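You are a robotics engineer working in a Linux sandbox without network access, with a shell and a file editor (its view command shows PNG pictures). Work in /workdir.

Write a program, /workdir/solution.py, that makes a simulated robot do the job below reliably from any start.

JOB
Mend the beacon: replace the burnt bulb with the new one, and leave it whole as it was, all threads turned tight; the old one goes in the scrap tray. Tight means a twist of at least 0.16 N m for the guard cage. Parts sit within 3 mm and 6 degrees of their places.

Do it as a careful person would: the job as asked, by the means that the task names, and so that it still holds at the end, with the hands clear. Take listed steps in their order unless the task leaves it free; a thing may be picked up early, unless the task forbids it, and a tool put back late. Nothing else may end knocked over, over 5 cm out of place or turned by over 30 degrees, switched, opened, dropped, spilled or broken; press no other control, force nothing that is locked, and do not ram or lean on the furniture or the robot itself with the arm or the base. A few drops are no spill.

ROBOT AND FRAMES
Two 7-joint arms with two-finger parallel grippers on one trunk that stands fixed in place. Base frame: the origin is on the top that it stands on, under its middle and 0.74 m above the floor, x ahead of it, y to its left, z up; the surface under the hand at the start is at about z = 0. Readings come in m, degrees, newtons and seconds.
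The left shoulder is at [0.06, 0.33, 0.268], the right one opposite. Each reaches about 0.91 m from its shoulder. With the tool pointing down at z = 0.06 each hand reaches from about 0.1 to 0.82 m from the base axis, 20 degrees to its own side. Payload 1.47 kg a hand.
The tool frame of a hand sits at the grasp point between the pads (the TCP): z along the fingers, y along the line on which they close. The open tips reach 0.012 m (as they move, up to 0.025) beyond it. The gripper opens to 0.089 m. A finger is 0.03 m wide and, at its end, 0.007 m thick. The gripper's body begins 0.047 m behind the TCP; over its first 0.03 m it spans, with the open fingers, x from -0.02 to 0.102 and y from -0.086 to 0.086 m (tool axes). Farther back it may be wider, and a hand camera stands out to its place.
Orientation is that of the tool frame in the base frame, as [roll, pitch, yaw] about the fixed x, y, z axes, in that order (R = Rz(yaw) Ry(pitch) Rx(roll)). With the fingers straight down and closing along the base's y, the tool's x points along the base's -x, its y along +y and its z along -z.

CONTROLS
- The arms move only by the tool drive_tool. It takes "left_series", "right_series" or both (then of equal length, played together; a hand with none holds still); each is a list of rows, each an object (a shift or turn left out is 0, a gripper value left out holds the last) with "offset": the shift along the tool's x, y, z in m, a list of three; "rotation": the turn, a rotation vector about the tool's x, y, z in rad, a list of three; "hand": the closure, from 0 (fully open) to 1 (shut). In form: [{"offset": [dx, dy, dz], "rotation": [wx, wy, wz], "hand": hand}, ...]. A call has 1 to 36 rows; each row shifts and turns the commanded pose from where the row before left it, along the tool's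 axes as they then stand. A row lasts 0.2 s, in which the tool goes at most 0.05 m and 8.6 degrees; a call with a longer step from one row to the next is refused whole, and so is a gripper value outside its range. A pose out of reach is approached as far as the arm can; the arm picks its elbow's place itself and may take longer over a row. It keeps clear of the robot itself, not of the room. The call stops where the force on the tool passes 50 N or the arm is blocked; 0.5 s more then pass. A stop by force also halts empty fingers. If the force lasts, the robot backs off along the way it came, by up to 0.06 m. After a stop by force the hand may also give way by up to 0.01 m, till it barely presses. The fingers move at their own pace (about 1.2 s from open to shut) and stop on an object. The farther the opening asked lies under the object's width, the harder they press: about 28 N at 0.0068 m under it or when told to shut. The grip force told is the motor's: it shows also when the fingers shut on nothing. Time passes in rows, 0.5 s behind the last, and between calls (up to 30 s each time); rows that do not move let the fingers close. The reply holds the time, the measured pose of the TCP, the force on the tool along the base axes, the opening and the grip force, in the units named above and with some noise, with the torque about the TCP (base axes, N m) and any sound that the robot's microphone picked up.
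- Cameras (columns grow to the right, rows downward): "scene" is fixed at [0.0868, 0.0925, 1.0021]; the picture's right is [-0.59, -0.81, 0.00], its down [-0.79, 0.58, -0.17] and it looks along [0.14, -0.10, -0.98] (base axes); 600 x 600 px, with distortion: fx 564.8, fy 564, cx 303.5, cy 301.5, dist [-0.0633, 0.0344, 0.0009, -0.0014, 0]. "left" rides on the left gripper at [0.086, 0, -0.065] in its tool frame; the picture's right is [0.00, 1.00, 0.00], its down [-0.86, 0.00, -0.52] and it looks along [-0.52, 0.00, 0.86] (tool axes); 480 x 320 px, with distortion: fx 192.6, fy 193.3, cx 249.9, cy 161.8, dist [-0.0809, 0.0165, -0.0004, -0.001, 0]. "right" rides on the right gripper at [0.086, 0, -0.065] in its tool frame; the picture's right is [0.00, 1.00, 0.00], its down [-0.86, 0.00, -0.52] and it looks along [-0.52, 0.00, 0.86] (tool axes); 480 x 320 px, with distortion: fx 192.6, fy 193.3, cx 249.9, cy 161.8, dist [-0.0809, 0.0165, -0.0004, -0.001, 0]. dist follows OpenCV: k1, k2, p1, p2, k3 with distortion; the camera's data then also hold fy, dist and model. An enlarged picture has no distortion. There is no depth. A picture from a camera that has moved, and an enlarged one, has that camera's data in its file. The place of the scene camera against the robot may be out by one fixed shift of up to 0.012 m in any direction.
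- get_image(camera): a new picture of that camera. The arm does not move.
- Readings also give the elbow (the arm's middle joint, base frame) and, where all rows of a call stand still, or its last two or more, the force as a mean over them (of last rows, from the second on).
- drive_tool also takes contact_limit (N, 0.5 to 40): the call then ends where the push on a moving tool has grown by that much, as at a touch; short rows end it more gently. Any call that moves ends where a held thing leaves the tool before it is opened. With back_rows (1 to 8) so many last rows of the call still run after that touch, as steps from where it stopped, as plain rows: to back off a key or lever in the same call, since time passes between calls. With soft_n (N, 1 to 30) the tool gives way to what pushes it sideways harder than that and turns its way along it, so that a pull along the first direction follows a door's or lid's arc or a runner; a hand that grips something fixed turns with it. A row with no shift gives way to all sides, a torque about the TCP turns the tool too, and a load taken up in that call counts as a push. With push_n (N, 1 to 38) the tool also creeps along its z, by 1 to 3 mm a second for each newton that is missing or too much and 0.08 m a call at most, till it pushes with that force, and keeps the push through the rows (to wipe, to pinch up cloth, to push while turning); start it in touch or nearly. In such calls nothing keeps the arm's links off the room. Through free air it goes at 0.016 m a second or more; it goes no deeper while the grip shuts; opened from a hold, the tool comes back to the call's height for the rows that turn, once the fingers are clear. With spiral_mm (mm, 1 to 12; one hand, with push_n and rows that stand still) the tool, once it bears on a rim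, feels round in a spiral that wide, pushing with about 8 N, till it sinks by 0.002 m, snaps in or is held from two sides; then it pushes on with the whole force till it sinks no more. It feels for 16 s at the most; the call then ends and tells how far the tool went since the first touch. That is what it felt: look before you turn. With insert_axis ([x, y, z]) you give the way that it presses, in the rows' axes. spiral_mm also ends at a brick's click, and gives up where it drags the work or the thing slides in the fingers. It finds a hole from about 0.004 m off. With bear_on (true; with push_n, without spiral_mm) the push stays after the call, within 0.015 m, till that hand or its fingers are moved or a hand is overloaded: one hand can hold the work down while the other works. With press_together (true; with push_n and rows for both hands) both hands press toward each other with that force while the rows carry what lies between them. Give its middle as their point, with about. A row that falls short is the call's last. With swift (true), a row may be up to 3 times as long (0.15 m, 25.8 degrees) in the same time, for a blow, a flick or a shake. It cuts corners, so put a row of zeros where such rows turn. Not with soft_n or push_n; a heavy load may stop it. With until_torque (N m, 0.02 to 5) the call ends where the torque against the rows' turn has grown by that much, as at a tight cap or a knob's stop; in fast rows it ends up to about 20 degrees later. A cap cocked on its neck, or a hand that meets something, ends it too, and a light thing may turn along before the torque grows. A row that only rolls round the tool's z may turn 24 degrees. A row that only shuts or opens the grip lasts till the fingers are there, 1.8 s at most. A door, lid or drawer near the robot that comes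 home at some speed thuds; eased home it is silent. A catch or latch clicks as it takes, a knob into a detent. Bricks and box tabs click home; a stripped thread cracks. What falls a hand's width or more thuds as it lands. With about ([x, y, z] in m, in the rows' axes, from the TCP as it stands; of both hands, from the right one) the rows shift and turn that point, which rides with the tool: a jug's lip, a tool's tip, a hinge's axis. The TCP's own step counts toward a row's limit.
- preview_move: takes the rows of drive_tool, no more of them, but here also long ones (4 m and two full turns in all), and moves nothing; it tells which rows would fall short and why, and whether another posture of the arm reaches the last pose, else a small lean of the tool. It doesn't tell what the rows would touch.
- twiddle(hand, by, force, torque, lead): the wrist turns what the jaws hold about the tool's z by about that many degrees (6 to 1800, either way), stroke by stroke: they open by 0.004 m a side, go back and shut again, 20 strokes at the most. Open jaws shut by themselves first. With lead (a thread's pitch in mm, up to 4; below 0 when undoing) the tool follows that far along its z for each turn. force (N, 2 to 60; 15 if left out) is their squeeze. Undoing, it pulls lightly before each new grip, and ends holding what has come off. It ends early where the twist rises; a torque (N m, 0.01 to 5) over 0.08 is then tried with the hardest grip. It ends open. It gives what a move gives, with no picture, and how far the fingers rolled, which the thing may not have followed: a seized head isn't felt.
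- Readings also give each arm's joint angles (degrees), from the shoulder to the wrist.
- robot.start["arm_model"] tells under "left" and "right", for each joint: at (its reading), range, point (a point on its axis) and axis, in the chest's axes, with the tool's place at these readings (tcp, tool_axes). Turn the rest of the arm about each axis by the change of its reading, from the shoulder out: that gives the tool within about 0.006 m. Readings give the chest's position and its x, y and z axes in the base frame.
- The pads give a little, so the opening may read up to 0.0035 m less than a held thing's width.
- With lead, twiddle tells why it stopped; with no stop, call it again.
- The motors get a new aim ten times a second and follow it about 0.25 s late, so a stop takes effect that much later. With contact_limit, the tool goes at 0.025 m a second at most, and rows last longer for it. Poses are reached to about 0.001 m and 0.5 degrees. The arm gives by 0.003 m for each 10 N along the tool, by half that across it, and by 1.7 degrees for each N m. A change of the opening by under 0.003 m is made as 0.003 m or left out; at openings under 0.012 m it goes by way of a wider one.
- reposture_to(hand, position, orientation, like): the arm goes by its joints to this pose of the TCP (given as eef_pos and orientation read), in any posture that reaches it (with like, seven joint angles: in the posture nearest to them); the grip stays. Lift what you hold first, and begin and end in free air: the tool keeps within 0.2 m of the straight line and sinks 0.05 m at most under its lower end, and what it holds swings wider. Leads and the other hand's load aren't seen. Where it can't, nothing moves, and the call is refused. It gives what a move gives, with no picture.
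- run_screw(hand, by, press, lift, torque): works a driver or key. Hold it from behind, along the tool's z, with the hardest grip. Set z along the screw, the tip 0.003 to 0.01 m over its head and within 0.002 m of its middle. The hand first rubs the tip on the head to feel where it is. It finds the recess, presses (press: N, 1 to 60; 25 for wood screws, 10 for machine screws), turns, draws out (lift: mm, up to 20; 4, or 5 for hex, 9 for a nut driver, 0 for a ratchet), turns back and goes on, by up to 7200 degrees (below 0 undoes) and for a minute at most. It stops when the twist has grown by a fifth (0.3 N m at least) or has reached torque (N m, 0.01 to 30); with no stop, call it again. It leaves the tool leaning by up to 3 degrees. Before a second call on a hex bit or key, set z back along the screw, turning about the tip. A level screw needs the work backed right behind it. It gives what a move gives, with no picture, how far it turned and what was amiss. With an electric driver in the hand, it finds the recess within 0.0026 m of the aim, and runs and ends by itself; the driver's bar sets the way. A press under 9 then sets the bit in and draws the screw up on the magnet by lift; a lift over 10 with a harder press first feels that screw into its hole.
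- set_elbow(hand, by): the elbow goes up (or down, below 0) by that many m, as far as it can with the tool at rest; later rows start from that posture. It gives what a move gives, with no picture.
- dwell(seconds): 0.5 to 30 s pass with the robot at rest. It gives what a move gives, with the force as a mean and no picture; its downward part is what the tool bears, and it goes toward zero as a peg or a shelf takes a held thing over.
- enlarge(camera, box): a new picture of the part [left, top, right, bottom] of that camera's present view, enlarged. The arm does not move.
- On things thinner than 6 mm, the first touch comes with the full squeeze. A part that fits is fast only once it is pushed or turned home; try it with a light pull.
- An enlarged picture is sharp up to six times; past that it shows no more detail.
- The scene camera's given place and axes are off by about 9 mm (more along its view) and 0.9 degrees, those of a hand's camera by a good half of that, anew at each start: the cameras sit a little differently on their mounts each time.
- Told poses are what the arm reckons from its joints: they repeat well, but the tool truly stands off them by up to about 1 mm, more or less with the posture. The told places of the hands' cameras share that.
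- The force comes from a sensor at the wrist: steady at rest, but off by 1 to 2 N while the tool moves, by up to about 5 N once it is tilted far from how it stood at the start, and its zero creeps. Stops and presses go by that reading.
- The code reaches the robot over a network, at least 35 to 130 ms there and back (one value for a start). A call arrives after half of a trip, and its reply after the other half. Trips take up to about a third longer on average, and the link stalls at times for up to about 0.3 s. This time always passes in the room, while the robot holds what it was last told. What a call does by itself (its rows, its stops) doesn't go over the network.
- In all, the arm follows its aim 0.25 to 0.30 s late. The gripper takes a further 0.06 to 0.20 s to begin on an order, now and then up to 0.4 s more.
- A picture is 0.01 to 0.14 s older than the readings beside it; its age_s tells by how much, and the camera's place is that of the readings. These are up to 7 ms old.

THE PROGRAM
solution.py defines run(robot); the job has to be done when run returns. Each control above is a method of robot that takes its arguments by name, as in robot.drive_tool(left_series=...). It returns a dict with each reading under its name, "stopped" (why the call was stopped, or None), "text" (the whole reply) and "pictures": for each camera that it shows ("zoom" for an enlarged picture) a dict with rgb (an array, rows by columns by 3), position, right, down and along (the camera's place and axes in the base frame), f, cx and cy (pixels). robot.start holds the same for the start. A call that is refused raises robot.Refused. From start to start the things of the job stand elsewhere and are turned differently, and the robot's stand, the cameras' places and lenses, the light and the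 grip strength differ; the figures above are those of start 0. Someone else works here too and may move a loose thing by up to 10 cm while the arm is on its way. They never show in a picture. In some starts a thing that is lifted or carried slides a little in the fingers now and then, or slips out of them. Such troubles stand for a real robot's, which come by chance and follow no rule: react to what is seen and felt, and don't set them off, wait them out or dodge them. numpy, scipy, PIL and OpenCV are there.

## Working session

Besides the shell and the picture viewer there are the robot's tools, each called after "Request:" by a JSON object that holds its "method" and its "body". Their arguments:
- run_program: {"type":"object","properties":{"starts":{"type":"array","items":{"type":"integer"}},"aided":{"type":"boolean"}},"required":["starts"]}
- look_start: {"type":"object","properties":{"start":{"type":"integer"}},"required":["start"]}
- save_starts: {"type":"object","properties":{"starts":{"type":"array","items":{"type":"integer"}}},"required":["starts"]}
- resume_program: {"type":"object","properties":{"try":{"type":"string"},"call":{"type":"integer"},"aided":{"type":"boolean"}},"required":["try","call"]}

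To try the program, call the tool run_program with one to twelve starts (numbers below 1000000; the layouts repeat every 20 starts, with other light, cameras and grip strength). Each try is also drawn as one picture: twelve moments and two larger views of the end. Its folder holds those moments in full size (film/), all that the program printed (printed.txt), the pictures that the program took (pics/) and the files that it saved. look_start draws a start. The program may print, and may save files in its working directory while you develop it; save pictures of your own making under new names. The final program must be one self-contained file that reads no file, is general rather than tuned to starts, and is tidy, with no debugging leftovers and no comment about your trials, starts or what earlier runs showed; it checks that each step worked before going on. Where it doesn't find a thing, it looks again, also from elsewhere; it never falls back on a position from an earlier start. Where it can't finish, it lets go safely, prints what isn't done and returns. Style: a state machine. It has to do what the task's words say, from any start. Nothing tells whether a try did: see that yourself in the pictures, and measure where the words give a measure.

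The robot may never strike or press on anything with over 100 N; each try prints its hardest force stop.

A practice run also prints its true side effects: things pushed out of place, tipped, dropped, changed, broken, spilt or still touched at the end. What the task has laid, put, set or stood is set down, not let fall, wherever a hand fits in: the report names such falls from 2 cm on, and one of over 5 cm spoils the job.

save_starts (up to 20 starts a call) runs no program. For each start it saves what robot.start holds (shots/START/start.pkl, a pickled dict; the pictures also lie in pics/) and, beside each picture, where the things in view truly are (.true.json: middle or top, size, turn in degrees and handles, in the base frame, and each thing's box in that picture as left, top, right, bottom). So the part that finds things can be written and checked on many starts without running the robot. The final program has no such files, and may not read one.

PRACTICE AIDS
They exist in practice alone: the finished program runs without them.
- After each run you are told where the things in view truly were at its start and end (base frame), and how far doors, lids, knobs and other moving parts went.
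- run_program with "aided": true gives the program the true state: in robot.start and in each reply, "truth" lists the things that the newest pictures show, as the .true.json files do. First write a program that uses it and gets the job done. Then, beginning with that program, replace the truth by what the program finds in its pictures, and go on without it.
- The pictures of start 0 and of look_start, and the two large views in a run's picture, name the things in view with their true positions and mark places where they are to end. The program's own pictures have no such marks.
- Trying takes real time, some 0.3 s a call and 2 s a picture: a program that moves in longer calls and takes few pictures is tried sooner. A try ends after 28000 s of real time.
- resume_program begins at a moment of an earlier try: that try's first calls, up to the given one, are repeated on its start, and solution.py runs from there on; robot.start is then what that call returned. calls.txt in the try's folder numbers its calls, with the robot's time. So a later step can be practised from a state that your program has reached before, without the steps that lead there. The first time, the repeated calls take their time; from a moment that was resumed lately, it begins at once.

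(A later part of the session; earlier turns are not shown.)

```bash
cd /workdir && ls && wc -l src/*.py && cat dev/build.sh && cat src/a_geometry.py src/b_shapes.py
```

```text
dev
log.txt
my
pics
runs
shots
solution.py
src
start0
  104 src/a_geometry.py
  191 src/b_shapes.py
  244 src/c_vision.py
  246 src/d_bench.py
  214 src/e_arm.py
  160 src/f_plan.py
  443 src/g_job.py
 1602 total
#!/bin/bash
# build.sh [extra dev files]: joins src/*.py into solution.py
cd /workdir; python3 - "$@" <<'PY'
import glob,sys
s='\n\n\n'.join(open(f).read().strip('\n') for f in sorted(glob.glob('src/*.py')))+'\n'
for f in sys.argv[1:]: s+=open('dev/'+f).read()
open('solution.py','w').write(s); compile(s,'solution.py','exec'); print(len(s.split('\n')),'lines')
PY
"""Mends the beacon: takes it apart, swaps the bulb, and builds it up again with the cage turned tight.

Things are found by fitting models of their edges to the pictures of the hand's camera. A state machine moves one
part at a time and decides on each move from where the parts were last seen, so a part that has been shifted or has
slipped is simply found again and dealt with from where it is.
"""
import collections
import copy
import enum
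import functools
import itertools

import cv2
import numpy as np
from scipy.spatial import cKDTree
from scipy.spatial.transform import Rotation

MM = 0.001
UP = np.array([0.0, 0.0, 1.0])


# ---------------------------------------------------------------- geometry

def unit(v):
    return v / np.maximum(np.linalg.norm(v, axis=-1, keepdims=True), 1e-12)


def frame(position=(0, 0, 0), rotation=None):
    """A 4 x 4 pose."""
    pose = np.eye(4)
    pose[:3, 3] = position
    if rotation is not None:
        pose[:3, :3] = rotation
    return pose


def inverse(pose):
    return frame(-pose[:3, :3].T @ pose[:3, 3], pose[:3, :3].T)


def apply(pose, points):
    return np.asarray(points) @ pose[:3, :3].T + pose[:3, 3]


def turned(axis, degrees):
    return frame(rotation=Rotation.from_euler(axis, degrees, degrees=True).as_matrix())


def twist(x):
    """The pose for a shift x[:3] and a rotation vector x[3:]."""
    return frame(x[:3], Rotation.from_rotvec(x[3:6]).as_matrix())


def shifted(pose, shift):
    return frame(shift) @ pose


def at_height(pose, z):
    return shifted(pose, (z - pose[2, 3]) * UP)


def angle_between(a, b):
    return np.degrees(np.arccos(np.clip(unit(a) @ unit(b), -1, 1)))


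def tilt(pose):
    return angle_between(pose[:3, 2], UP)


def plumb(pose):
    """The pose with its tilt taken out."""
    return frame(pose[:3, 3]) @ turned("z", bearing(pose[:3, 0]))


def bearing(v):
    return np.degrees(np.arctan2(v[1], v[0]))


def apart(a, b):
    """The distance between points as seen from above."""
    return np.linalg.norm(np.asarray(a)[..., :2] - np.asarray(b)[..., :2], axis=-1)


def wrap(angle, period=360):
    return (angle + period / 2) % period - period / 2


def grid(*ranges):
    return np.array(list(itertools.product(*ranges)), float)


def span(half, step):
    return np.arange(-round(half / step), round(half / step) + 1) * step


def between(low, high, step):
    return np.linspace(low, high, int(np.ceil(abs(high - low) / step)) + 1)


def circle(radius, z, step):
    a = between(0, 2 * np.pi, step / max(radius, step))[:-1]
    return np.c_[radius * np.cos(a), radius * np.sin(a), np.full(len(a), z)]


# ---------------------------------------------------------------- shapes

class Shape:
    """What shows of a thing and what room it takes, given in mm in its own frame."""

    def __init__(self, spacing):
        self.spacing = spacing
        self.creases, self.walls, self.wires = np.zeros((0, 6)), np.zeros((0, 6)), np.zeros((0, 7))
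        self.patches, self.cloud = np.zeros((0, 3)), np.zeros((0, 3))
        self.caps, self.solids = [], []

    def _samples(self, corners):
        corners, samples = np.array(corners, float), []
        for a, b in zip(corners, corners[1:]):
            n = max(1, round(np.linalg.norm(b - a) / self.spacing))
            samples += [np.r_[(a + (b - a) * (k + 0.5) / n) * MM, unit(b - a)] for k in range(n)]
        return np.array(samples)

    def path(self, corners):
        self.creases = np.vstack([self.creases, self._samples(corners)])

    def ring(self, radius, z, centre=(0, 0), sides=None):
        """A level circle, or a polygon with a side across x and this radius to its corners."""
        sides = sides or max(16, round(2 * np.pi * radius / self.spacing))
        angles = (np.arange(sides + 1) + 0.5) * 2 * np.pi / sides
        self.path([(centre[0] + radius * np.cos(a), centre[1] + radius * np.sin(a), z) for a in angles])

    def rectangle(self, x, y, z):
        self.path([(x, y, z), (-x, y, z), (-x, -y, z), (x, -y, z), (x, y, z)])

    def wire(self, corners, radius):
        samples = self._samples(corners)
        self.wires = np.vstack([self.wires, np.c_[samples, np.full(len(samples), radius * MM)]])

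    def wall(self, radius, low, high):
        """A cylinder whose outline shows."""
        self.walls = np.vstack([self.walls, self._samples([(radius, 0, low), (radius, 0, high)])])

    def cap(self, radius, low, high):
        """The upper half of a spheroid whose outline shows."""
        self.caps.append((np.array([radius, radius, high - low]) * MM, low * MM * UP))

    def solid(self, profile, bore=-1.0):
        """A turned body, as (radius, z) upward, which hides what is behind it."""
        self.solids.append((np.array(profile, float) * MM, bore * MM))

    def paint(self, *points):
        """Points that show the thing's colour."""
        self.patches = np.vstack([self.patches, np.vstack(points) * MM])

    def fill(self, *points):
        """Points on the bounds of the room that the thing takes."""
        self.cloud = np.vstack([self.cloud, np.vstack(points) * MM])

    def envelope(self, profile):
        for (r0, z0), (r1, z1) in zip(profile, profile[1:]):
            for s in between(0, 1, 3 / np.hypot(r1 - r0, z1 - z0)):
                self.fill(circle(r0 + s * (r1 - r0), z0 + s * (z1 - z0), 3))

    def slab(self, x, y, z):
        self.fill(grid(between(-x, x, 2.5), between(-y, y, 2.5), [z]))

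    def hides(self, points, eye, depth=0.1):
        """Which of the points the solids hide from the eye."""
        steps = np.r_[1 * MM, 2 * MM, np.arange(3 * MM, depth, 3 * MM)]
        rays = points[:, None] + steps[:, None] * unit(eye - points)[:, None]
        radius, z = np.hypot(rays[..., 0], rays[..., 1]), rays[..., 2]
        hidden = np.zeros(len(points), bool)
        for profile, bore in self.solids:
            outer = np.interp(z, profile[:, 1], profile[:, 0], left=0, right=0)
            hidden |= ((radius < outer - 0.3 * MM) & (radius > bore + 0.3 * MM)).any(axis=1)
        return hidden

    def edges(self, eye):
        """Points and directions of the edges and outlines, as they stand to the eye."""
        found = [self.creases]
        across = unit(np.cross(self.wires[:, 3:6], eye - self.wires[:, :3])) * self.wires[:, 6:]
        walls = self.walls[self.walls[:, 0] < np.hypot(*eye[:2])]
        for side in (-1, 1):
            found.append(np.c_[self.wires[:, :3] + side * across, self.wires[:, 3:6]])
            a = np.arctan2(eye[1], eye[0]) + side * np.arccos(walls[:, 0] / np.hypot(*eye[:2]))
            found.append(np.c_[walls[:, 0] * np.cos(a), walls[:, 0] * np.sin(a), walls[:, 2:]])
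        for radii, centre in self.caps:
            toward = (eye - centre) / radii
            share = min(1 / (toward @ toward), 0.9)
            u = unit(np.cross(toward, UP + 1e-6))
            v, a = np.cross(unit(toward), u), np.radians(np.arange(0, 360, 4))[:, None]
            rim = share * toward + np.sqrt(1 - share) * (np.cos(a) * u + np.sin(a) * v)
            found.append(np.c_[centre + rim * radii, unit((np.cos(a) * v - np.sin(a) * u) * radii)][rim[:, 2] > 0])
        return np.hsplit(np.vstack(found), 2)


def beacon_shape():
    shape = Shape(3.0)
    shape.rectangle(94.8, 65, 5.5)
    for side in (-1, 1):
        shape.ring(8, 9, (side * 82, 52))
        shape.ring(8, 9, (side * 82, -52))
        shape.path([(side * x, y, 15) for x, y in ((54, -13.6), (73.8, -13.6), (73.8, 13.6), (54, 13.6))])
        shape.ring(6.1, 21.7, (side * 62, 0), sides=6)
        shape.fill(circle(7, 13, 3) + (side * 82, 52, 0), circle(7, 13, 3) + (side * 82, -52, 0))
    shape.ring(29, 69.5)
    shape.ring(26, 69.5)
    shape.solid([(54, 0), (54, 38), (49, 48), (43, 57.5)])
    shape.solid([(29, 57), (29, 69.2)], bore=26)
    shape.paint(circle(48, 51, 12))
    shape.slab(95, 65, 6)
    shape.slab(74, 14, 22)
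    shape.slab(14, 72, 40)
    shape.envelope([(56, 0), (55, 40), (43, 58), (29, 58), (29, 70), (0, 70)])
    return shape


def cage_shape():
    shape = Shape(2.0)
    for radius, z in ((34, 0), (34, 15.3), (29.3, 0), (29.3, 15.3), (16.3, 77), (14.8, 96)):
        shape.ring(radius, z)
    shape.wall(34, 0, 15.3)
    shape.wall(16.3, 77, 94)
    for angle in range(0, 360, 60):
        shape.wire(apply(turned("z", angle), [(31.7, 0, 17), (31.7, 0, 62), (25.9, 0, 74), (17, 0, 77.4)]), 1.6)
    shape.solid([(34, 0.3), (34, 15)], bore=29.3)
    shape.solid([(16.3, 77.3), (16.3, 94), (14.8, 95.7)])
    shape.paint(circle(16.5, 85, 6), circle(9, 96, 6))
    shape.envelope([(34, 0), (34, 62), (27, 76), (16, 80), (16, 96), (0, 96)])
    return shape


def dome_shape():
    shape = Shape(2.0)
    shape.ring(25.3, 0)
    shape.wall(25.8, 0, 57)
    shape.cap(25.1, 58, 75.3)
    shape.solid([(25.2, 0.3), (25.2, 55), (23, 62), (17.5, 68), (9, 72)])
    shape.paint(circle(25.4, 25, 12), circle(25.4, 45, 12), circle(18, 69, 12))
    shape.envelope([(26, 0), (26, 60), (18, 70), (0, 75)])
    return shape


def collar_shape():
    shape = Shape(2.0)
    for radius, z in ((20.5, 0.4), (14.4, 0), (19.7, 26), (13.4, 26)):
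        shape.ring(radius, z)
    shape.wall(20.4, 1, 25)
    shape.solid([(20.2, 0.6), (20.2, 25.4)], bore=13.6)
    shape.paint(circle(17, 0, 8), circle(20.5, 16, 8), circle(17, 26, 8))
    shape.envelope([(20.5, 0), (20.5, 26), (0, 26)])
    return shape


def bulb_shape():
    shape = Shape(1.5)
    for radius, z in ((17.4, 0.2), (18.4, 4.8), (4.9, 58.6)):
        shape.ring(radius, z)
    shape.ring(12.7, 14.4, sides=6)
    shape.ring(12.5, 57.3, sides=6)
    for angle in range(0, 360, 60):
        shape.path(apply(turned("z", angle + 30), [(12.5, 0, 14.4), (12.5, 0, 56)]))
        for z in (21.7, 31.7, 41.7, 51.7):
            chip = [(11.3, 3.1 * a, z + 3.3 * b) for a, b in ((-1, -1), (1, -1), (1, 1), (-1, 1), (-1, -1))]
            shape.path(apply(turned("z", angle), chip))
    shape.solid([(17.2, 0.5), (18.3, 4.5)])
    shape.solid([(11, 3), (11, 57.3)])
    shape.paint(circle(11.6, 27, 5), circle(11.6, 37, 5), circle(11.6, 47, 5), circle(8, 58, 8))
    shape.envelope([(19, 0), (19, 5), (12.5, 5), (12.5, 58), (0, 58)])
    return shape


def tray_shape():
    shape = Shape(4.0)
    shape.rectangle(74.5, 59.5, 29)
    shape.paint(grid([-50, -25, 0, 25, 50], [-35, 0, 35], [4]))
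    shape.slab(72, 57, 4)
    for side in (-1, 1):
        shape.fill(grid([side * 72, side * 75], between(-60, 60, 2.5), [30]),
                   grid(between(-75, 75, 2.5), [side * 57, side * 60], [30]))
    return shape


def leaflet_shape():
    """An easel that faces its own -y."""
    shape = Shape(8.0)
    foot, head = np.array([0, -96.5, 1]), np.array([0, 72, 265])
    width = np.array([210, 0, 0])
    shape.path([head - width, foot - width, foot + width, head + width])
    shape.paint([foot + a * width + b * (head - foot) for a, b in grid(span(0.9, 0.15), [0.08, 0.3, 0.5])])
    shape.fill([foot + a * width + b * (head - foot) for a, b in grid(span(1, 0.0125), between(0, 1, 0.02))])
    shape.fill(grid(between(-210, 210, 2.5), between(60, 97, 2.5), [265]))
    return shape
```

```bash
cd /workdir && cat src/c_vision.py src/d_bench.py
```

```text
# ---------------------------------------------------------------- vision

COARSE = np.array([5, 4, 3, 2, 1.5, 1, 1, 0.7]) * MM    # how far edges are looked for, round by round of a fit
FINE = np.array([2, 1.5, 1, 1, 0.7, 0.6]) * MM
HELD = 0.01                                             # the spread of what a fit may not change

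COLOURS = {                                             # red, green and blue are shares of the table's grey
    "orange": lambda r, g, b: (r - b > 0.45 * r) & (g - b > 0.2 * r),
    "red": lambda r, g, b: (r - g > 0.3 * r + 0.05) & (g - b < 0.2 * r),
    "blue": lambda r, g, b: b - r > 0.35 * b + 0.03,
    "light": lambda r, g, b: (r > 1.1) & (g > 0.95) & (r > 0.9 * b),
    "dark": lambda r, g, b: (g < 0.72) & (b < 0.65) & (r - g < 0.5),
    "steel": lambda r, g, b: (r < 1.15 * b) & (r > 0.55 * b) & (g > 0.3),
}


def finger_reach(opening):
    """How far the tips stand beyond the TCP; their links swing as they close."""
    return np.sqrt(0.055 ** 2 - (opening / 2 - 0.009) ** 2) - 0.030


def finger_boxes(opening):
    """Corners (low, high) of boxes round the fingers and the palm, in the tool frame."""
    half, tip = opening / 2, finger_reach(opening)
    boxes = [((-0.025, -0.086, -0.08), (0.022, 0.086, -0.046))]
    for depth, outer, top, bottom in ((0.0155, half + 0.008, tip - 0.012, tip),
                                      (0.016, half + 0.017, tip - 0.036, tip - 0.012),
                                      (0.02, half + 0.03, tip - 0.05, tip - 0.036),
                                      (0.02, half + 0.045, -0.046, tip - 0.05)):
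        boxes.append(((-depth, half, top), (depth, outer, bottom)))
        boxes.append(((-depth, -outer, top), (depth, -half, bottom)))
    return np.array(boxes)


def camera_pose(picture):
    return frame(picture["position"], np.column_stack([picture[axis] for axis in ("right", "down", "along")]))


class View:
    """An undistorted picture from a hand's camera; mount is the correction to that camera's told place."""

    def __init__(self, picture, mount, tool, opening, grey=None):
        self.told, self.mount, self.tool = camera_pose(picture), mount, tool
        self.focal, self.centre = picture["f"], np.array([picture["cx"], picture["cy"]])
        self.size, self.slack = np.array(picture["rgb"].shape[1::-1]), 1.0     # an edge is true to `slack` pixels
        self.hand_depth = self._hand_depth(opening)
        self.rgb = cv2.GaussianBlur(picture["rgb"].astype(np.float32), (0, 0), 0.9)
        self._find_edges(self.rgb, 180 / (cv2.GaussianBlur(self.rgb, (0, 0), 10) + 50))
        self.grey = np.median(self.rgb[np.isinf(self.hand_depth)], axis=0) if grey is None else grey
        self.colours = {name: test(*np.moveaxis(self.rgb / self.grey, 2, 0)) for name, test in COLOURS.items()}

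    @property
    def pose(self):
        return self.told @ self.mount

    def _rays(self, pixels):
        return np.concatenate([(pixels - self.centre) / self.focal, np.ones_like(pixels[..., :1])], -1)

    def _hand_depth(self, opening):
        """For each pixel, the depth at which the hand blocks the view."""
        camera = inverse(self.tool) @ self.pose
        pixels = np.dstack(np.meshgrid(*(np.arange(0.5, n, 2) for n in self.size)))
        rays = self._rays(pixels) @ camera[:3, :3].T
        depth = np.full(rays.shape[:2], np.inf, np.float32)
        for box in finger_boxes(opening):
            cuts = (box - camera[:3, 3])[:, None, None] / np.where(rays == 0, 1e-9, rays)
            enter, leave = cuts.min(axis=0).max(axis=-1), cuts.max(axis=0).min(axis=-1)
            depth = np.where((0 < enter) & (enter < leave), np.minimum(depth, enter), depth)
        return cv2.erode(cv2.resize(depth, tuple(self.size.tolist()), interpolation=cv2.INTER_NEAREST), np.ones((3, 3)))

    def _find_edges(self, image, gain=1):
        """Keeps the gradients and, for each of eight directions, the distance to the nearest edge with that normal."""
        self.gradients = [gain * cv2.Sobel(image, cv2.CV_32F, *order, scale=1 / 8) for order in ((1, 0), (0, 1))]
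        self.faintest = max(2.0, 3.2 * np.percentile(np.linalg.norm(np.dstack(self.gradients), axis=2), 25))
        channel = np.hypot(*self.gradients).argmax(axis=2)[..., None]
        dx, dy = (np.take_along_axis(g, channel, 2)[..., 0] for g in self.gradients)
        edges = cv2.Canny((dx * 32).astype(np.int16), (dy * 32).astype(np.int16),
                          24 * self.faintest, 40 * self.faintest, L2gradient=True) > 0
        normal = np.degrees(np.arctan2(dy, dx))
        self.edge_distances = np.array([
            cv2.distanceTransform((~edges | (np.abs(wrap(normal - 22.5 * k, 180)) > 22)).astype(np.uint8),
                                  cv2.DIST_L2, 3) for k in range(8)])

    def silhouettes(self, colour):
        """This view reduced to the filled outlines of what has the colour."""
        mask = cv2.morphologyEx(self.colours[colour].astype(np.uint8), cv2.MORPH_CLOSE, np.ones((5, 5)))
        contours = cv2.findContours(mask, cv2.RETR_EXTERNAL, cv2.CHAIN_APPROX_SIMPLE)[0]
        view = copy.copy(self)
        view.hand_depth = cv2.erode(self.hand_depth, np.ones((25, 25)))
        filled = cv2.drawContours(np.zeros_like(self.rgb), contours, -1, (100, 100, 100), cv2.FILLED)
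        view._find_edges(cv2.GaussianBlur(cv2.drawContours(filled, contours, -1, (25, 25, 25)), (0, 0), 0.9))
        view.slack = 2.0
        return view

    def pixels(self, points):
        """Pixels of points given in the camera's frame."""
        return self.centre + self.focal * points[..., :2] / np.maximum(points[..., 2:], 1e-3)

    def project(self, points):
        return self.pixels(apply(inverse(self.pose), points))

    def pixel_size(self, point):
        return np.linalg.norm(point - self.pose[:3, 3]) / self.focal

    def locate(self, points):
        """Rows and columns of the points, and which are in the picture and not behind the hand."""
        points = apply(inverse(self.pose), points)
        pixels = self.pixels(points)
        u, v = np.moveaxis(np.clip(pixels + 0.5, 0, self.size - 1).astype(int), -1, 0)
        inside = (u > 2) & (v > 2) & (u < self.size[0] - 3) & (v < self.size[1] - 3)
        return v, u, inside & (points[..., 2] < self.hand_depth[v, u])

    def unhidden(self, points, shape, pose, others):
        """Which own-frame points of a shape neither it nor one of the other (shape, pose) pairs hides."""
        eye = self.pose[:3, 3]
        shown = ~shape.hides(points, apply(inverse(pose), eye))
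        for other, place in others:
            shown &= ~other.hides(apply(inverse(place) @ pose, points), apply(inverse(place), eye), 0.18)
        return shown

    def outline(self, shape, pose, others=(), thinning=1):
        """The shape's unhidden edges at this pose: own-frame points, their pixels and their normals."""
        points, directions = (a[::thinning] for a in shape.edges(apply(inverse(pose), self.pose[:3, 3])))
        shown = self.unhidden(points, shape, pose, others)
        points, directions = points[shown], directions[shown]
        pixels = self.project(apply(pose, points))
        along = self.project(apply(pose, points + 1e-4 * directions)) - pixels
        return points, pixels, unit(along[:, ::-1] * [1, -1])

    def match(self, shape, pose, others, reach):
        """For each edge point in sight: the point, its pixel and normal, and the nearest edge's offset and weight."""
        points, pixels, normals = self.outline(shape, pose, others)
        seen = self.locate(apply(pose, points))[2]
        points, pixels, normals = points[seen], pixels[seen], normals[seen]
        if not seen.any():
            return points, pixels, normals, np.zeros(0), np.zeros(0)
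        steps = span(reach + 1, 0.5)
        line = (pixels[:, None] + steps[:, None] * normals[:, None]).astype(np.float32)
        dx, dy = (cv2.remap(g, line[..., 0], line[..., 1], cv2.INTER_LINEAR) for g in self.gradients)
        nx, ny = normals[:, 0, None, None], normals[:, 1, None, None]
        across, along = np.linalg.norm(dx * nx + dy * ny, axis=2), np.linalg.norm(dx * ny - dy * nx, axis=2)
        before, here, after = across[:, :-2], across[:, 1:-1], across[:, 2:]
        peak = (here >= before) & (here > after) & (here > self.faintest) & (here > 2 * along[:, 1:-1])
        weight = peak * here / (here + 3 * self.faintest)
        best = np.arange(len(pixels)), (weight * np.exp(-(steps[1:-1] / reach) ** 2)).argmax(axis=1)
        curvature = np.minimum(before[best] - 2 * here[best] + after[best], -1e-6)
        offset = steps[1:-1][best[1]] + np.clip(0.25 * (before[best] - after[best]) / curvature, -0.5, 0.5)
        return points, pixels, normals, offset, weight[best]

    def coloured(self, thing, pose, shifts, others):
        """For each shift, how well the thing's place has its colour, from 0 to 1."""
        if thing.colour is None:
            return np.ones(len(shifts))
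        patches = thing.shape.patches[self.unhidden(thing.shape.patches, thing.shape, pose, others)]
        v, u, seen = self.locate(apply(pose, patches) + shifts[:, None])
        share = (self.colours[thing.colour][v, u] & seen).sum(axis=1) / np.maximum(seen.sum(axis=1), 3)
        return np.minimum(1, share / 0.55)

    def likeness(self, thing, pose, others=()):
        """How well the picture shows the thing at this pose, from 0 to 1."""
        reach = max(self.slack, 0.5 * MM / self.pixel_size(pose[:3, 3]))
        *_, offset, weight = self.match(thing.shape, pose, others, reach)
        edges = np.sum((weight > 0) & (np.abs(offset) < reach)) / max(len(offset), 40)
        return edges * self.coloured(thing, pose, np.zeros((1, 3)), others)[0]

    def rough_likeness(self, thing, pose, shifts, tolerance, others):
        """A quick likeness for each of many shifts of one pose."""
        scores = self.coloured(thing, pose, shifts, others)
        likely = scores > 0.4
        if not likely.any():
            return 0 * scores
        thinning = 1 + (len(thing.shape.creases) + 2 * len(thing.shape.wires)) // 170
        points, _, normals = self.outline(thing.shape, pose, others, thinning)
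        bins = np.round(np.degrees(np.arctan2(normals[:, 1], normals[:, 0])) / 22.5).astype(int) % 8
        v, u, seen = self.locate(apply(pose, points) + shifts[likely, None])
        reach = max(2.0, tolerance / self.pixel_size(pose[:3, 3]))
        hits = np.maximum(0, 1 - (self.edge_distances[bins, v, u] / reach) ** 2) * seen
        scores[likely] *= hits.sum(axis=1) / np.maximum(seen.sum(axis=1), max(0.5 * len(points), 20))
        return scores * likely


def scan(views, thing, poses, shifts, tolerance, others=()):
    """Tries every pose with every shift; gives (score, pose) of each pose's best shift."""
    results = []
    for pose in poses:
        scores = np.mean([view.rough_likeness(thing, pose, shifts, tolerance, others) for view in views], axis=0)
        results.append((scores.max(), shifted(pose, shifts[scores.argmax()])))
    return results


def best(results, count=1):
    return sorted(results, key=lambda result: -result[0])[:count]


def prefer(expected, unexpected):
    """The best (likeness, pose); an unexpected one has to be clearly better."""
    return max([(likeness + 0.07, likeness, pose) for likeness, pose in expected]
               + [(likeness, likeness, pose) for likeness, pose in unexpected], key=lambda result: result[0])[1:]


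def adjust(sights, spread, reaches):
    """Fits parameters x, expected within `spread` of zero, so that the edges of shapes meet those in pictures.

    Each sight is (view, shape, others, place); place(x) gives the shape's pose and the camera's mount.
    """
    x = np.zeros(len(spread))
    for reach in reaches:
        terms = []
        for view, shape, others, place in sights:
            pose, view.mount = place(x)
            size = view.pixel_size(pose[:3, 3])
            window = max(1.5 * view.slack, reach / size)
            points, pixels, normals, offset, weight = view.match(shape, pose, others, window)
            slopes = []
            for nudge in np.eye(len(x)) * 1e-5:
                moved, mount = place(x + nudge)
                slopes.append(((view.pixels(apply(inverse(view.told @ mount) @ moved, points)) - pixels)
                               * normals).sum(axis=1) / 1e-5)
            noise = 0.8 + 0.5 * MM / size
            terms.append(np.c_[np.transpose(slopes), offset, weight / noise ** 2, np.full(len(offset), window)])
        terms = np.vstack(terms)
        slopes, (offset, weight, window) = terms[:, :-3], terms[:, -3:].T
        step = np.zeros(len(x))
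        for _ in range(4):
            robust = weight / (1 + (2.5 * (offset - slopes @ step) / window) ** 2)
            step = np.linalg.solve(slopes.T @ (robust[:, None] * slopes) + np.diag(1 / np.square(spread)),
                                   slopes.T @ (robust * offset) - x / np.square(spread))
        x += step
    return x


def refine(views, thing, pose, spread, others=(), about=None, reaches=FINE):
    """Fits a pose that may shift (mm) and turn (degrees) by `spread` along the axes of the frame `about`.

    Gives (likeness, pose).
    """
    about = frame(pose[:3, 3]) if about is None else about
    local = inverse(about) @ pose
    sights = [(view, thing.shape, others, lambda x, mount=view.mount: (about @ twist(x) @ local, mount))
              for view in views]
    pose = about @ twist(adjust(sights, np.r_[np.multiply(spread[:3], MM), np.radians(spread[3:])], reaches)) @ local
    return np.mean([view.likeness(thing, pose, others) for view in views]), pose


# ---------------------------------------------------------------- the things on the bench

SURE, LIKELY = 0.5, 0.3         # likenesses that prove a thing's pose, or make it worth a closer look
PITCH, THREAD = 0.002, 0.006    # of the cage's thread: its rise per turn and in all
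CELL = 0.004                    # of the height map
MAP_CORNER, MAP_SIZE = np.array([-0.3, -1.0]), np.array([350, 500])


class Thing:
    def __init__(self, name, shape, colour):
        self.name, self.shape, self.colour = name, shape, colour
        self.pose = None

    def points(self, pose=None):
        return apply(self.pose if pose is None else pose, self.shape.cloud)


class Part(Thing):
    """A loose part, with its origin in the middle of its foot and z along its axis.

    width: between the jaws; floor: how near its foot the fingers may come; seat: its foot's height in the beacon;
    lying: its tilt when it lies on its side; sides: 6, or 0 for a round part.
    """

    def __init__(self, name, shape, colour, width, floor, seat, lying, sides):
        super().__init__(name, shape, colour)
        self.width, self.floor, self.seat, self.lying, self.sides = width, floor, seat, lying, sides
        self.height = shape.cloud[:, 2].max()
        self.shaded = Thing(name, shape, None)      # in the hand's shadow its colour tells nothing

    def middle(self, pose=None):
        return apply(self.pose if pose is None else pose, self.height / 2 * UP)

    def attitudes(self, tilts, spin_step=15):
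        """The part's poses at these tilts in all headings, resting on z = 0 with its middle over the origin."""
        poses = []
        for angle in tilts:
            for heading in range(0, 360, 15) if angle else [0]:
                for spin in range(0, 60, 30 if angle else spin_step) if self.sides else [0]:
                    pose = turned("z", heading) @ turned("y", angle) @ turned("z", spin)
                    poses.append(shifted(pose, -np.r_[self.middle(pose)[:2], self.points(pose)[:, 2].min()]))
        return poses


class HeightMap:
    """How high things stand over the table, widened by a margin."""

    def __init__(self, points, margin):
        heights = np.zeros(MAP_SIZE, np.float32)
        np.maximum.at(heights, self._cells(points), points[:, 2])
        size = 2 * round(margin / CELL) + 1
        self.heights = cv2.dilate(heights, cv2.getStructuringElement(cv2.MORPH_ELLIPSE, (size, size)))

    @staticmethod
    def _cells(points):
        return tuple(np.clip((points[:, :2] - MAP_CORNER) / CELL, 0, MAP_SIZE - 1).astype(int).T)

    def clearance(self, points):
        return np.min(points[:, 2] - self.heights[self._cells(points)])


class Bench:
    """What is known of the things. The pose of a part is None while it is held."""

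    def __init__(self):
        self.beacon = Thing("beacon", beacon_shape(), "orange")
        self.tray = Thing("scrap tray", tray_shape(), "red")
        self.leaflet = Thing("leaflet", leaflet_shape(), "light")
        self.cage = Part("guard cage", cage_shape(), "steel", 0.032, 0.081, 0.058, 96, 6)
        self.dome = Part("dome", dome_shape(), "red", 0.051, 0.030, 0.058, 90, 0)
        self.collar = Part("holding collar", collar_shape(), "blue", 0.041, 0.012, 0.0625, 90, 0)
        self.burnt = Part("burnt bulb", bulb_shape(), "dark", 0.0217, 0.022, 0.058, 97, 6)
        self.bulb = Part("new bulb", bulb_shape(), "light", 0.0217, 0.022, 0.058, 97, 6)
        self.parts = [self.burnt, self.bulb, self.collar, self.dome, self.cage]

    def things(self, but=None):
        return [t for t in (self.beacon, self.tray, self.leaflet, *self.parts) if t.pose is not None and t is not but]

    def others(self, thing, point):
        """(shape, pose) of what may hide a thing that is at this point."""
        return [(t.shape, t.pose) for t in self.things(but=thing)
                if t.shape.solids and apart(t.pose[:3, 3], point) < 0.16]

    def heights(self, margin, but=None):
        return HeightMap(np.vstack([np.zeros((1, 3))] + [t.points() for t in self.things(but)]), margin)

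    def socket(self, z=0.0):
        return shifted(self.beacon.pose, z * UP)

    def place_beacon(self, pose):
        """Corrects the beacon's pose, and with it those of the parts on it."""
        for part in self.stack():
            part.pose = pose @ inverse(self.beacon.pose) @ part.pose
        self.beacon.pose = pose

    def on_beacon(self, part):
        return part.pose is not None and apart(part.middle(), self.socket()[:3, 3]) < 0.045 and part.middle()[2] > 0.06

    def stack(self):
        """The parts on the beacon, innermost first."""
        return [part for part in self.parts if self.on_beacon(part)]

    def top(self):
        return max(thing.points()[:, 2].max() for thing in [self.beacon] + self.stack())

    def on_thread(self):
        """Whether the cage rests on its thread or is screwed on."""
        cage = self.cage
        return (self.on_beacon(cage) and apart(cage.pose[:3, 3], self.socket()[:3, 3]) < 0.004
                and cage.pose[2, 3] < cage.seat + THREAD + 0.003)

    def seated(self, part):
        return (part.pose is not None and tilt(part.pose) < 4
                and np.linalg.norm(part.pose[:3, 3] - self.socket(part.seat)[:3, 3]) < 0.0028)

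    def in_tray(self, part):
        if part.pose is None:
            return False
        points = apply(inverse(self.tray.pose), part.points())
        return (np.abs(points[:, :2]) < (0.076, 0.061)).all() and points[:, 2].min() < 0.012

    def note(self, part, pose):
        """Records where a part was seen, without the slight errors of height and tilt that pictures leave."""
        if tilt(pose) < 5:
            pose = plumb(pose if pose[2, 3] > 0.003 else at_height(pose, 0))
        part.pose = pose
        if part is self.cage and self.on_thread():
            part.pose = frame(self.socket(pose[2, 3])[:3, 3], plumb(pose)[:3, :3])

    def find_flat(self, view, thing, yaws):
        """The likeness and pose of a thing that stays flat on the table."""
        nearest = self.beacon.pose[0, 3] + 0.08 if thing is self.leaflet else 0.05
        places = grid(between(nearest, 0.85, 0.007), span(0.65, 0.007), [0])
        v, u, _ = view.locate(places)
        patch = cv2.morphologyEx(view.colours[thing.colour].astype(np.uint8), cv2.MORPH_OPEN, np.ones((3, 3)))
        places = places[cv2.dilate(patch, np.ones((25, 25)))[v, u] > 0]
        if not len(places):
            return 0.0, None
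        if thing is not self.beacon:
            view = view.silhouettes(thing.colour)
        centre = places.mean(axis=0)
        rough = scan([view], thing, [shifted(turned("z", yaw), centre) for yaw in yaws], places - centre, 0.012)
        return best([refine([view], thing, pose, (10, 10, HELD, HELD, HELD, 4), reaches=2 * COARSE)
                     for _, pose in best(rough, 4)])[0]

    def candidates(self, view, part, centre, radius, tilts):
        """Places round the centre, on the table or on the beacon, where the view seems to show the part."""
        rough, poses = [], part.attitudes(tilts)
        shifts = grid(span(0.03, 0.003), span(0.03, 0.003), [0])
        tall = HeightMap(np.vstack([t.points() for t in (self.beacon, self.leaflet) if t.pose is not None]), 0)
        for tile in centre * (1, 1, 0) + grid(span(radius, 0.06), span(radius, 0.06), [0]):
            if view.locate(tile)[2]:
                found = scan([view], part, [shifted(p, tile) for p in poses], shifts, 0.004, self.others(part, tile))
                rough += best([f for f in found if tall.clearance(part.middle(f[1])[None]) > -0.01])
        socket = self.socket(part.seat)[:3, 3]
        if apart(socket, centre) < radius:
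            shifts = grid(span(0.015, 0.003), span(0.015, 0.003), between(0, 0.06, 0.004))
            for poses in (part.attitudes([0]), part.attitudes([20, part.lying])):
                rough += best(scan([view], part, [shifted(p, socket) for p in poses], shifts, 0.004,
                                   self.others(part, socket)))
        return best([self.settle([view], part, pose) for score, pose in best(rough, 6) if score > LIKELY], 3)

    def settle(self, views, part, pose, reaches=COARSE):
        """Refines a part's pose; one view tells little of its height and tilt."""
        high, lean = (0.7, 1.5) if len(views) == 1 else (5, 8)
        others = self.others(part, pose[:3, 3])
        return refine(views, part, pose, (5, 5, high, lean, lean, 10), others, frame(part.middle(pose)), reaches)

    def pinpoint(self, views, part, pose):
        """The likeness and pose, at any tilt, of a part that is near this pose in views from different sides."""
        def judged(start):
            fit = self.settle(views, part, start)[1]
            return np.mean([refine([view], part, fit, (1, 1, 1, 0.3, 0.3, 1), others)[0] for view in views]), fit

        middle, others = part.middle(pose), self.others(part, pose[:3, 3])
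        results = [judged(pose)]
        for tilts, rise in (([0], 0.045), ((12, 25, 42, 60, 78, part.lying), 0.018)):
            if best(results)[0][0] < SURE + 0.13:
                poses = [shifted(p, middle - part.middle(p)) for p in part.attitudes(tilts)]
                shifts = grid(span(0.018, 0.003), span(0.018, 0.003), span(rise, 0.003))
                results += [judged(found) for _, found in best(scan(views, part, poses, shifts, 0.004, others), 5)]
        return best(results)[0]

    def confirm(self, view, part):
        """The likeness and pose of a part that should be about where it was seen."""
        others = self.others(part, part.pose[:3, 3])
        spins = [turned("z", spin) for spin in ([0, 12, 24, 36, 48] if part.sides else [0])]
        shifts, expected = grid(span(0.024, 0.002), span(0.024, 0.002), [0]), []
        if self.on_beacon(part):
            shifts = grid(span(0.004, 0.002), span(0.004, 0.002), span(0.014, 0.002))
            home = scan([view], part, [self.socket(part.seat) @ spin for spin in spins], np.zeros((1, 3)), 0.002, others)
            expected = [refine([view], part, best(home)[0][1], (0.5, 0.5, 0.3, 0.3, 0.3, 5), others)]
        rough = scan([view], part, [part.pose @ spin for spin in spins], shifts, 0.003, others)
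        starts = [part.pose] + [pose for _, pose in best(rough, 3)]
        return prefer(expected, [self.settle([view], part, pose, COARSE[2:]) for pose in starts])

    def between_jaws(self, view, part):
        """The likeness and pose of a part that the open hand stands round."""
        return refine([view], part.shaded, part.pose, (3, 3, 0.7, 1.5, 1.5, 5), self.others(part, part.pose[:3, 3]),
                      frame(part.middle()), COARSE[2:])

    def in_hand(self, view, part, hold):
        """The likeness and the pose in the tool frame of a held part, which may have slid and swung."""
        pinch, pose = view.tool @ frame((0, 0, 0.012)), view.tool @ hold
        others, shaded = self.others(part, pinch[:3, 3]), part.shaded
        spins = [turned("z", spin) for spin in ([0, 15, 30, 45] if part.sides else [0])]
        slides = between(-0.012, 0.036, 0.001)

        def fits(swings, across, count):
            poses = [pinch @ turned("y", swing) @ inverse(pinch) @ pose @ spin for swing in swings for spin in spins]
            shifts = grid(across, [0], slides) @ view.tool[:3, :3].T
            return [found for _, found in best(scan([view], shaded, poses, shifts, 0.002, others), count)]

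        straight = [refine([view], shaded, start, (0.4, 0.3, 2, 0.2, 0.2, 3), others, pinch)
                    for start in [pose] + fits([0], [0], 2)]
        askew = [refine([view], shaded, start, (2, 0.3, 3, 0.7, 3, 3), others, pinch, COARSE[2:])
                 for start in [best(straight)[0][1]] + fits(span(36, 6), span(0.014, 0.002), 4)]
        likeness, pose = prefer(straight, askew)
        return likeness, inverse(view.tool) @ pose

    def sight_beacon(self, view, load):
        """Corrects the beacon's place by a view past the load, a (shape, pose) pair."""
        others = [load] + [(part.shape, part.pose) for part in self.stack()]
        likeness, pose = refine([view], self.beacon, self.beacon.pose, (1, 1, HELD, HELD, HELD, HELD), others)
        if likeness > SURE:
            self.place_beacon(plumb(at_height(pose, 0)))

    def calibrate(self, views):
        """Fits the camera's mount and the beacon's pose to views from all sides; gives the likeness and both."""
        beacon, stack = self.beacon, [(part.shape, part.pose) for part in self.stack()]
        shifts = grid(span(0.024, 0.002), span(0.024, 0.002), [0])
        seen = [scan([view], beacon, [beacon.pose], shifts, 0.005, stack)[0][1][:3, 3] for view in views]
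        start = frame(np.mean(seen, axis=0), beacon.pose[:3, :3])

        def placed(z):
            return lambda x: (start @ twist([x[6], x[7], z, 0, 0, x[8]]), twist(x[:6]))

        spread = [0.004, 0.004, 0.008, 0.01, 0.01, 0.01, 0.004, 0.004, 0.02]
        sights = [(view, beacon.shape, stack, placed(0)) for view in views]
        if self.seated(self.cage):
            sights += [(view, self.cage.shape, stack[:-1], placed(self.cage.seat)) for view in views]
        x = adjust(sights, spread, np.r_[0.01, 0.008, 0.006, COARSE, FINE[-2:]])
        pose, mount = placed(0)(x)
        return min(view.likeness(beacon, pose, stack) for view in views), mount, pose
```

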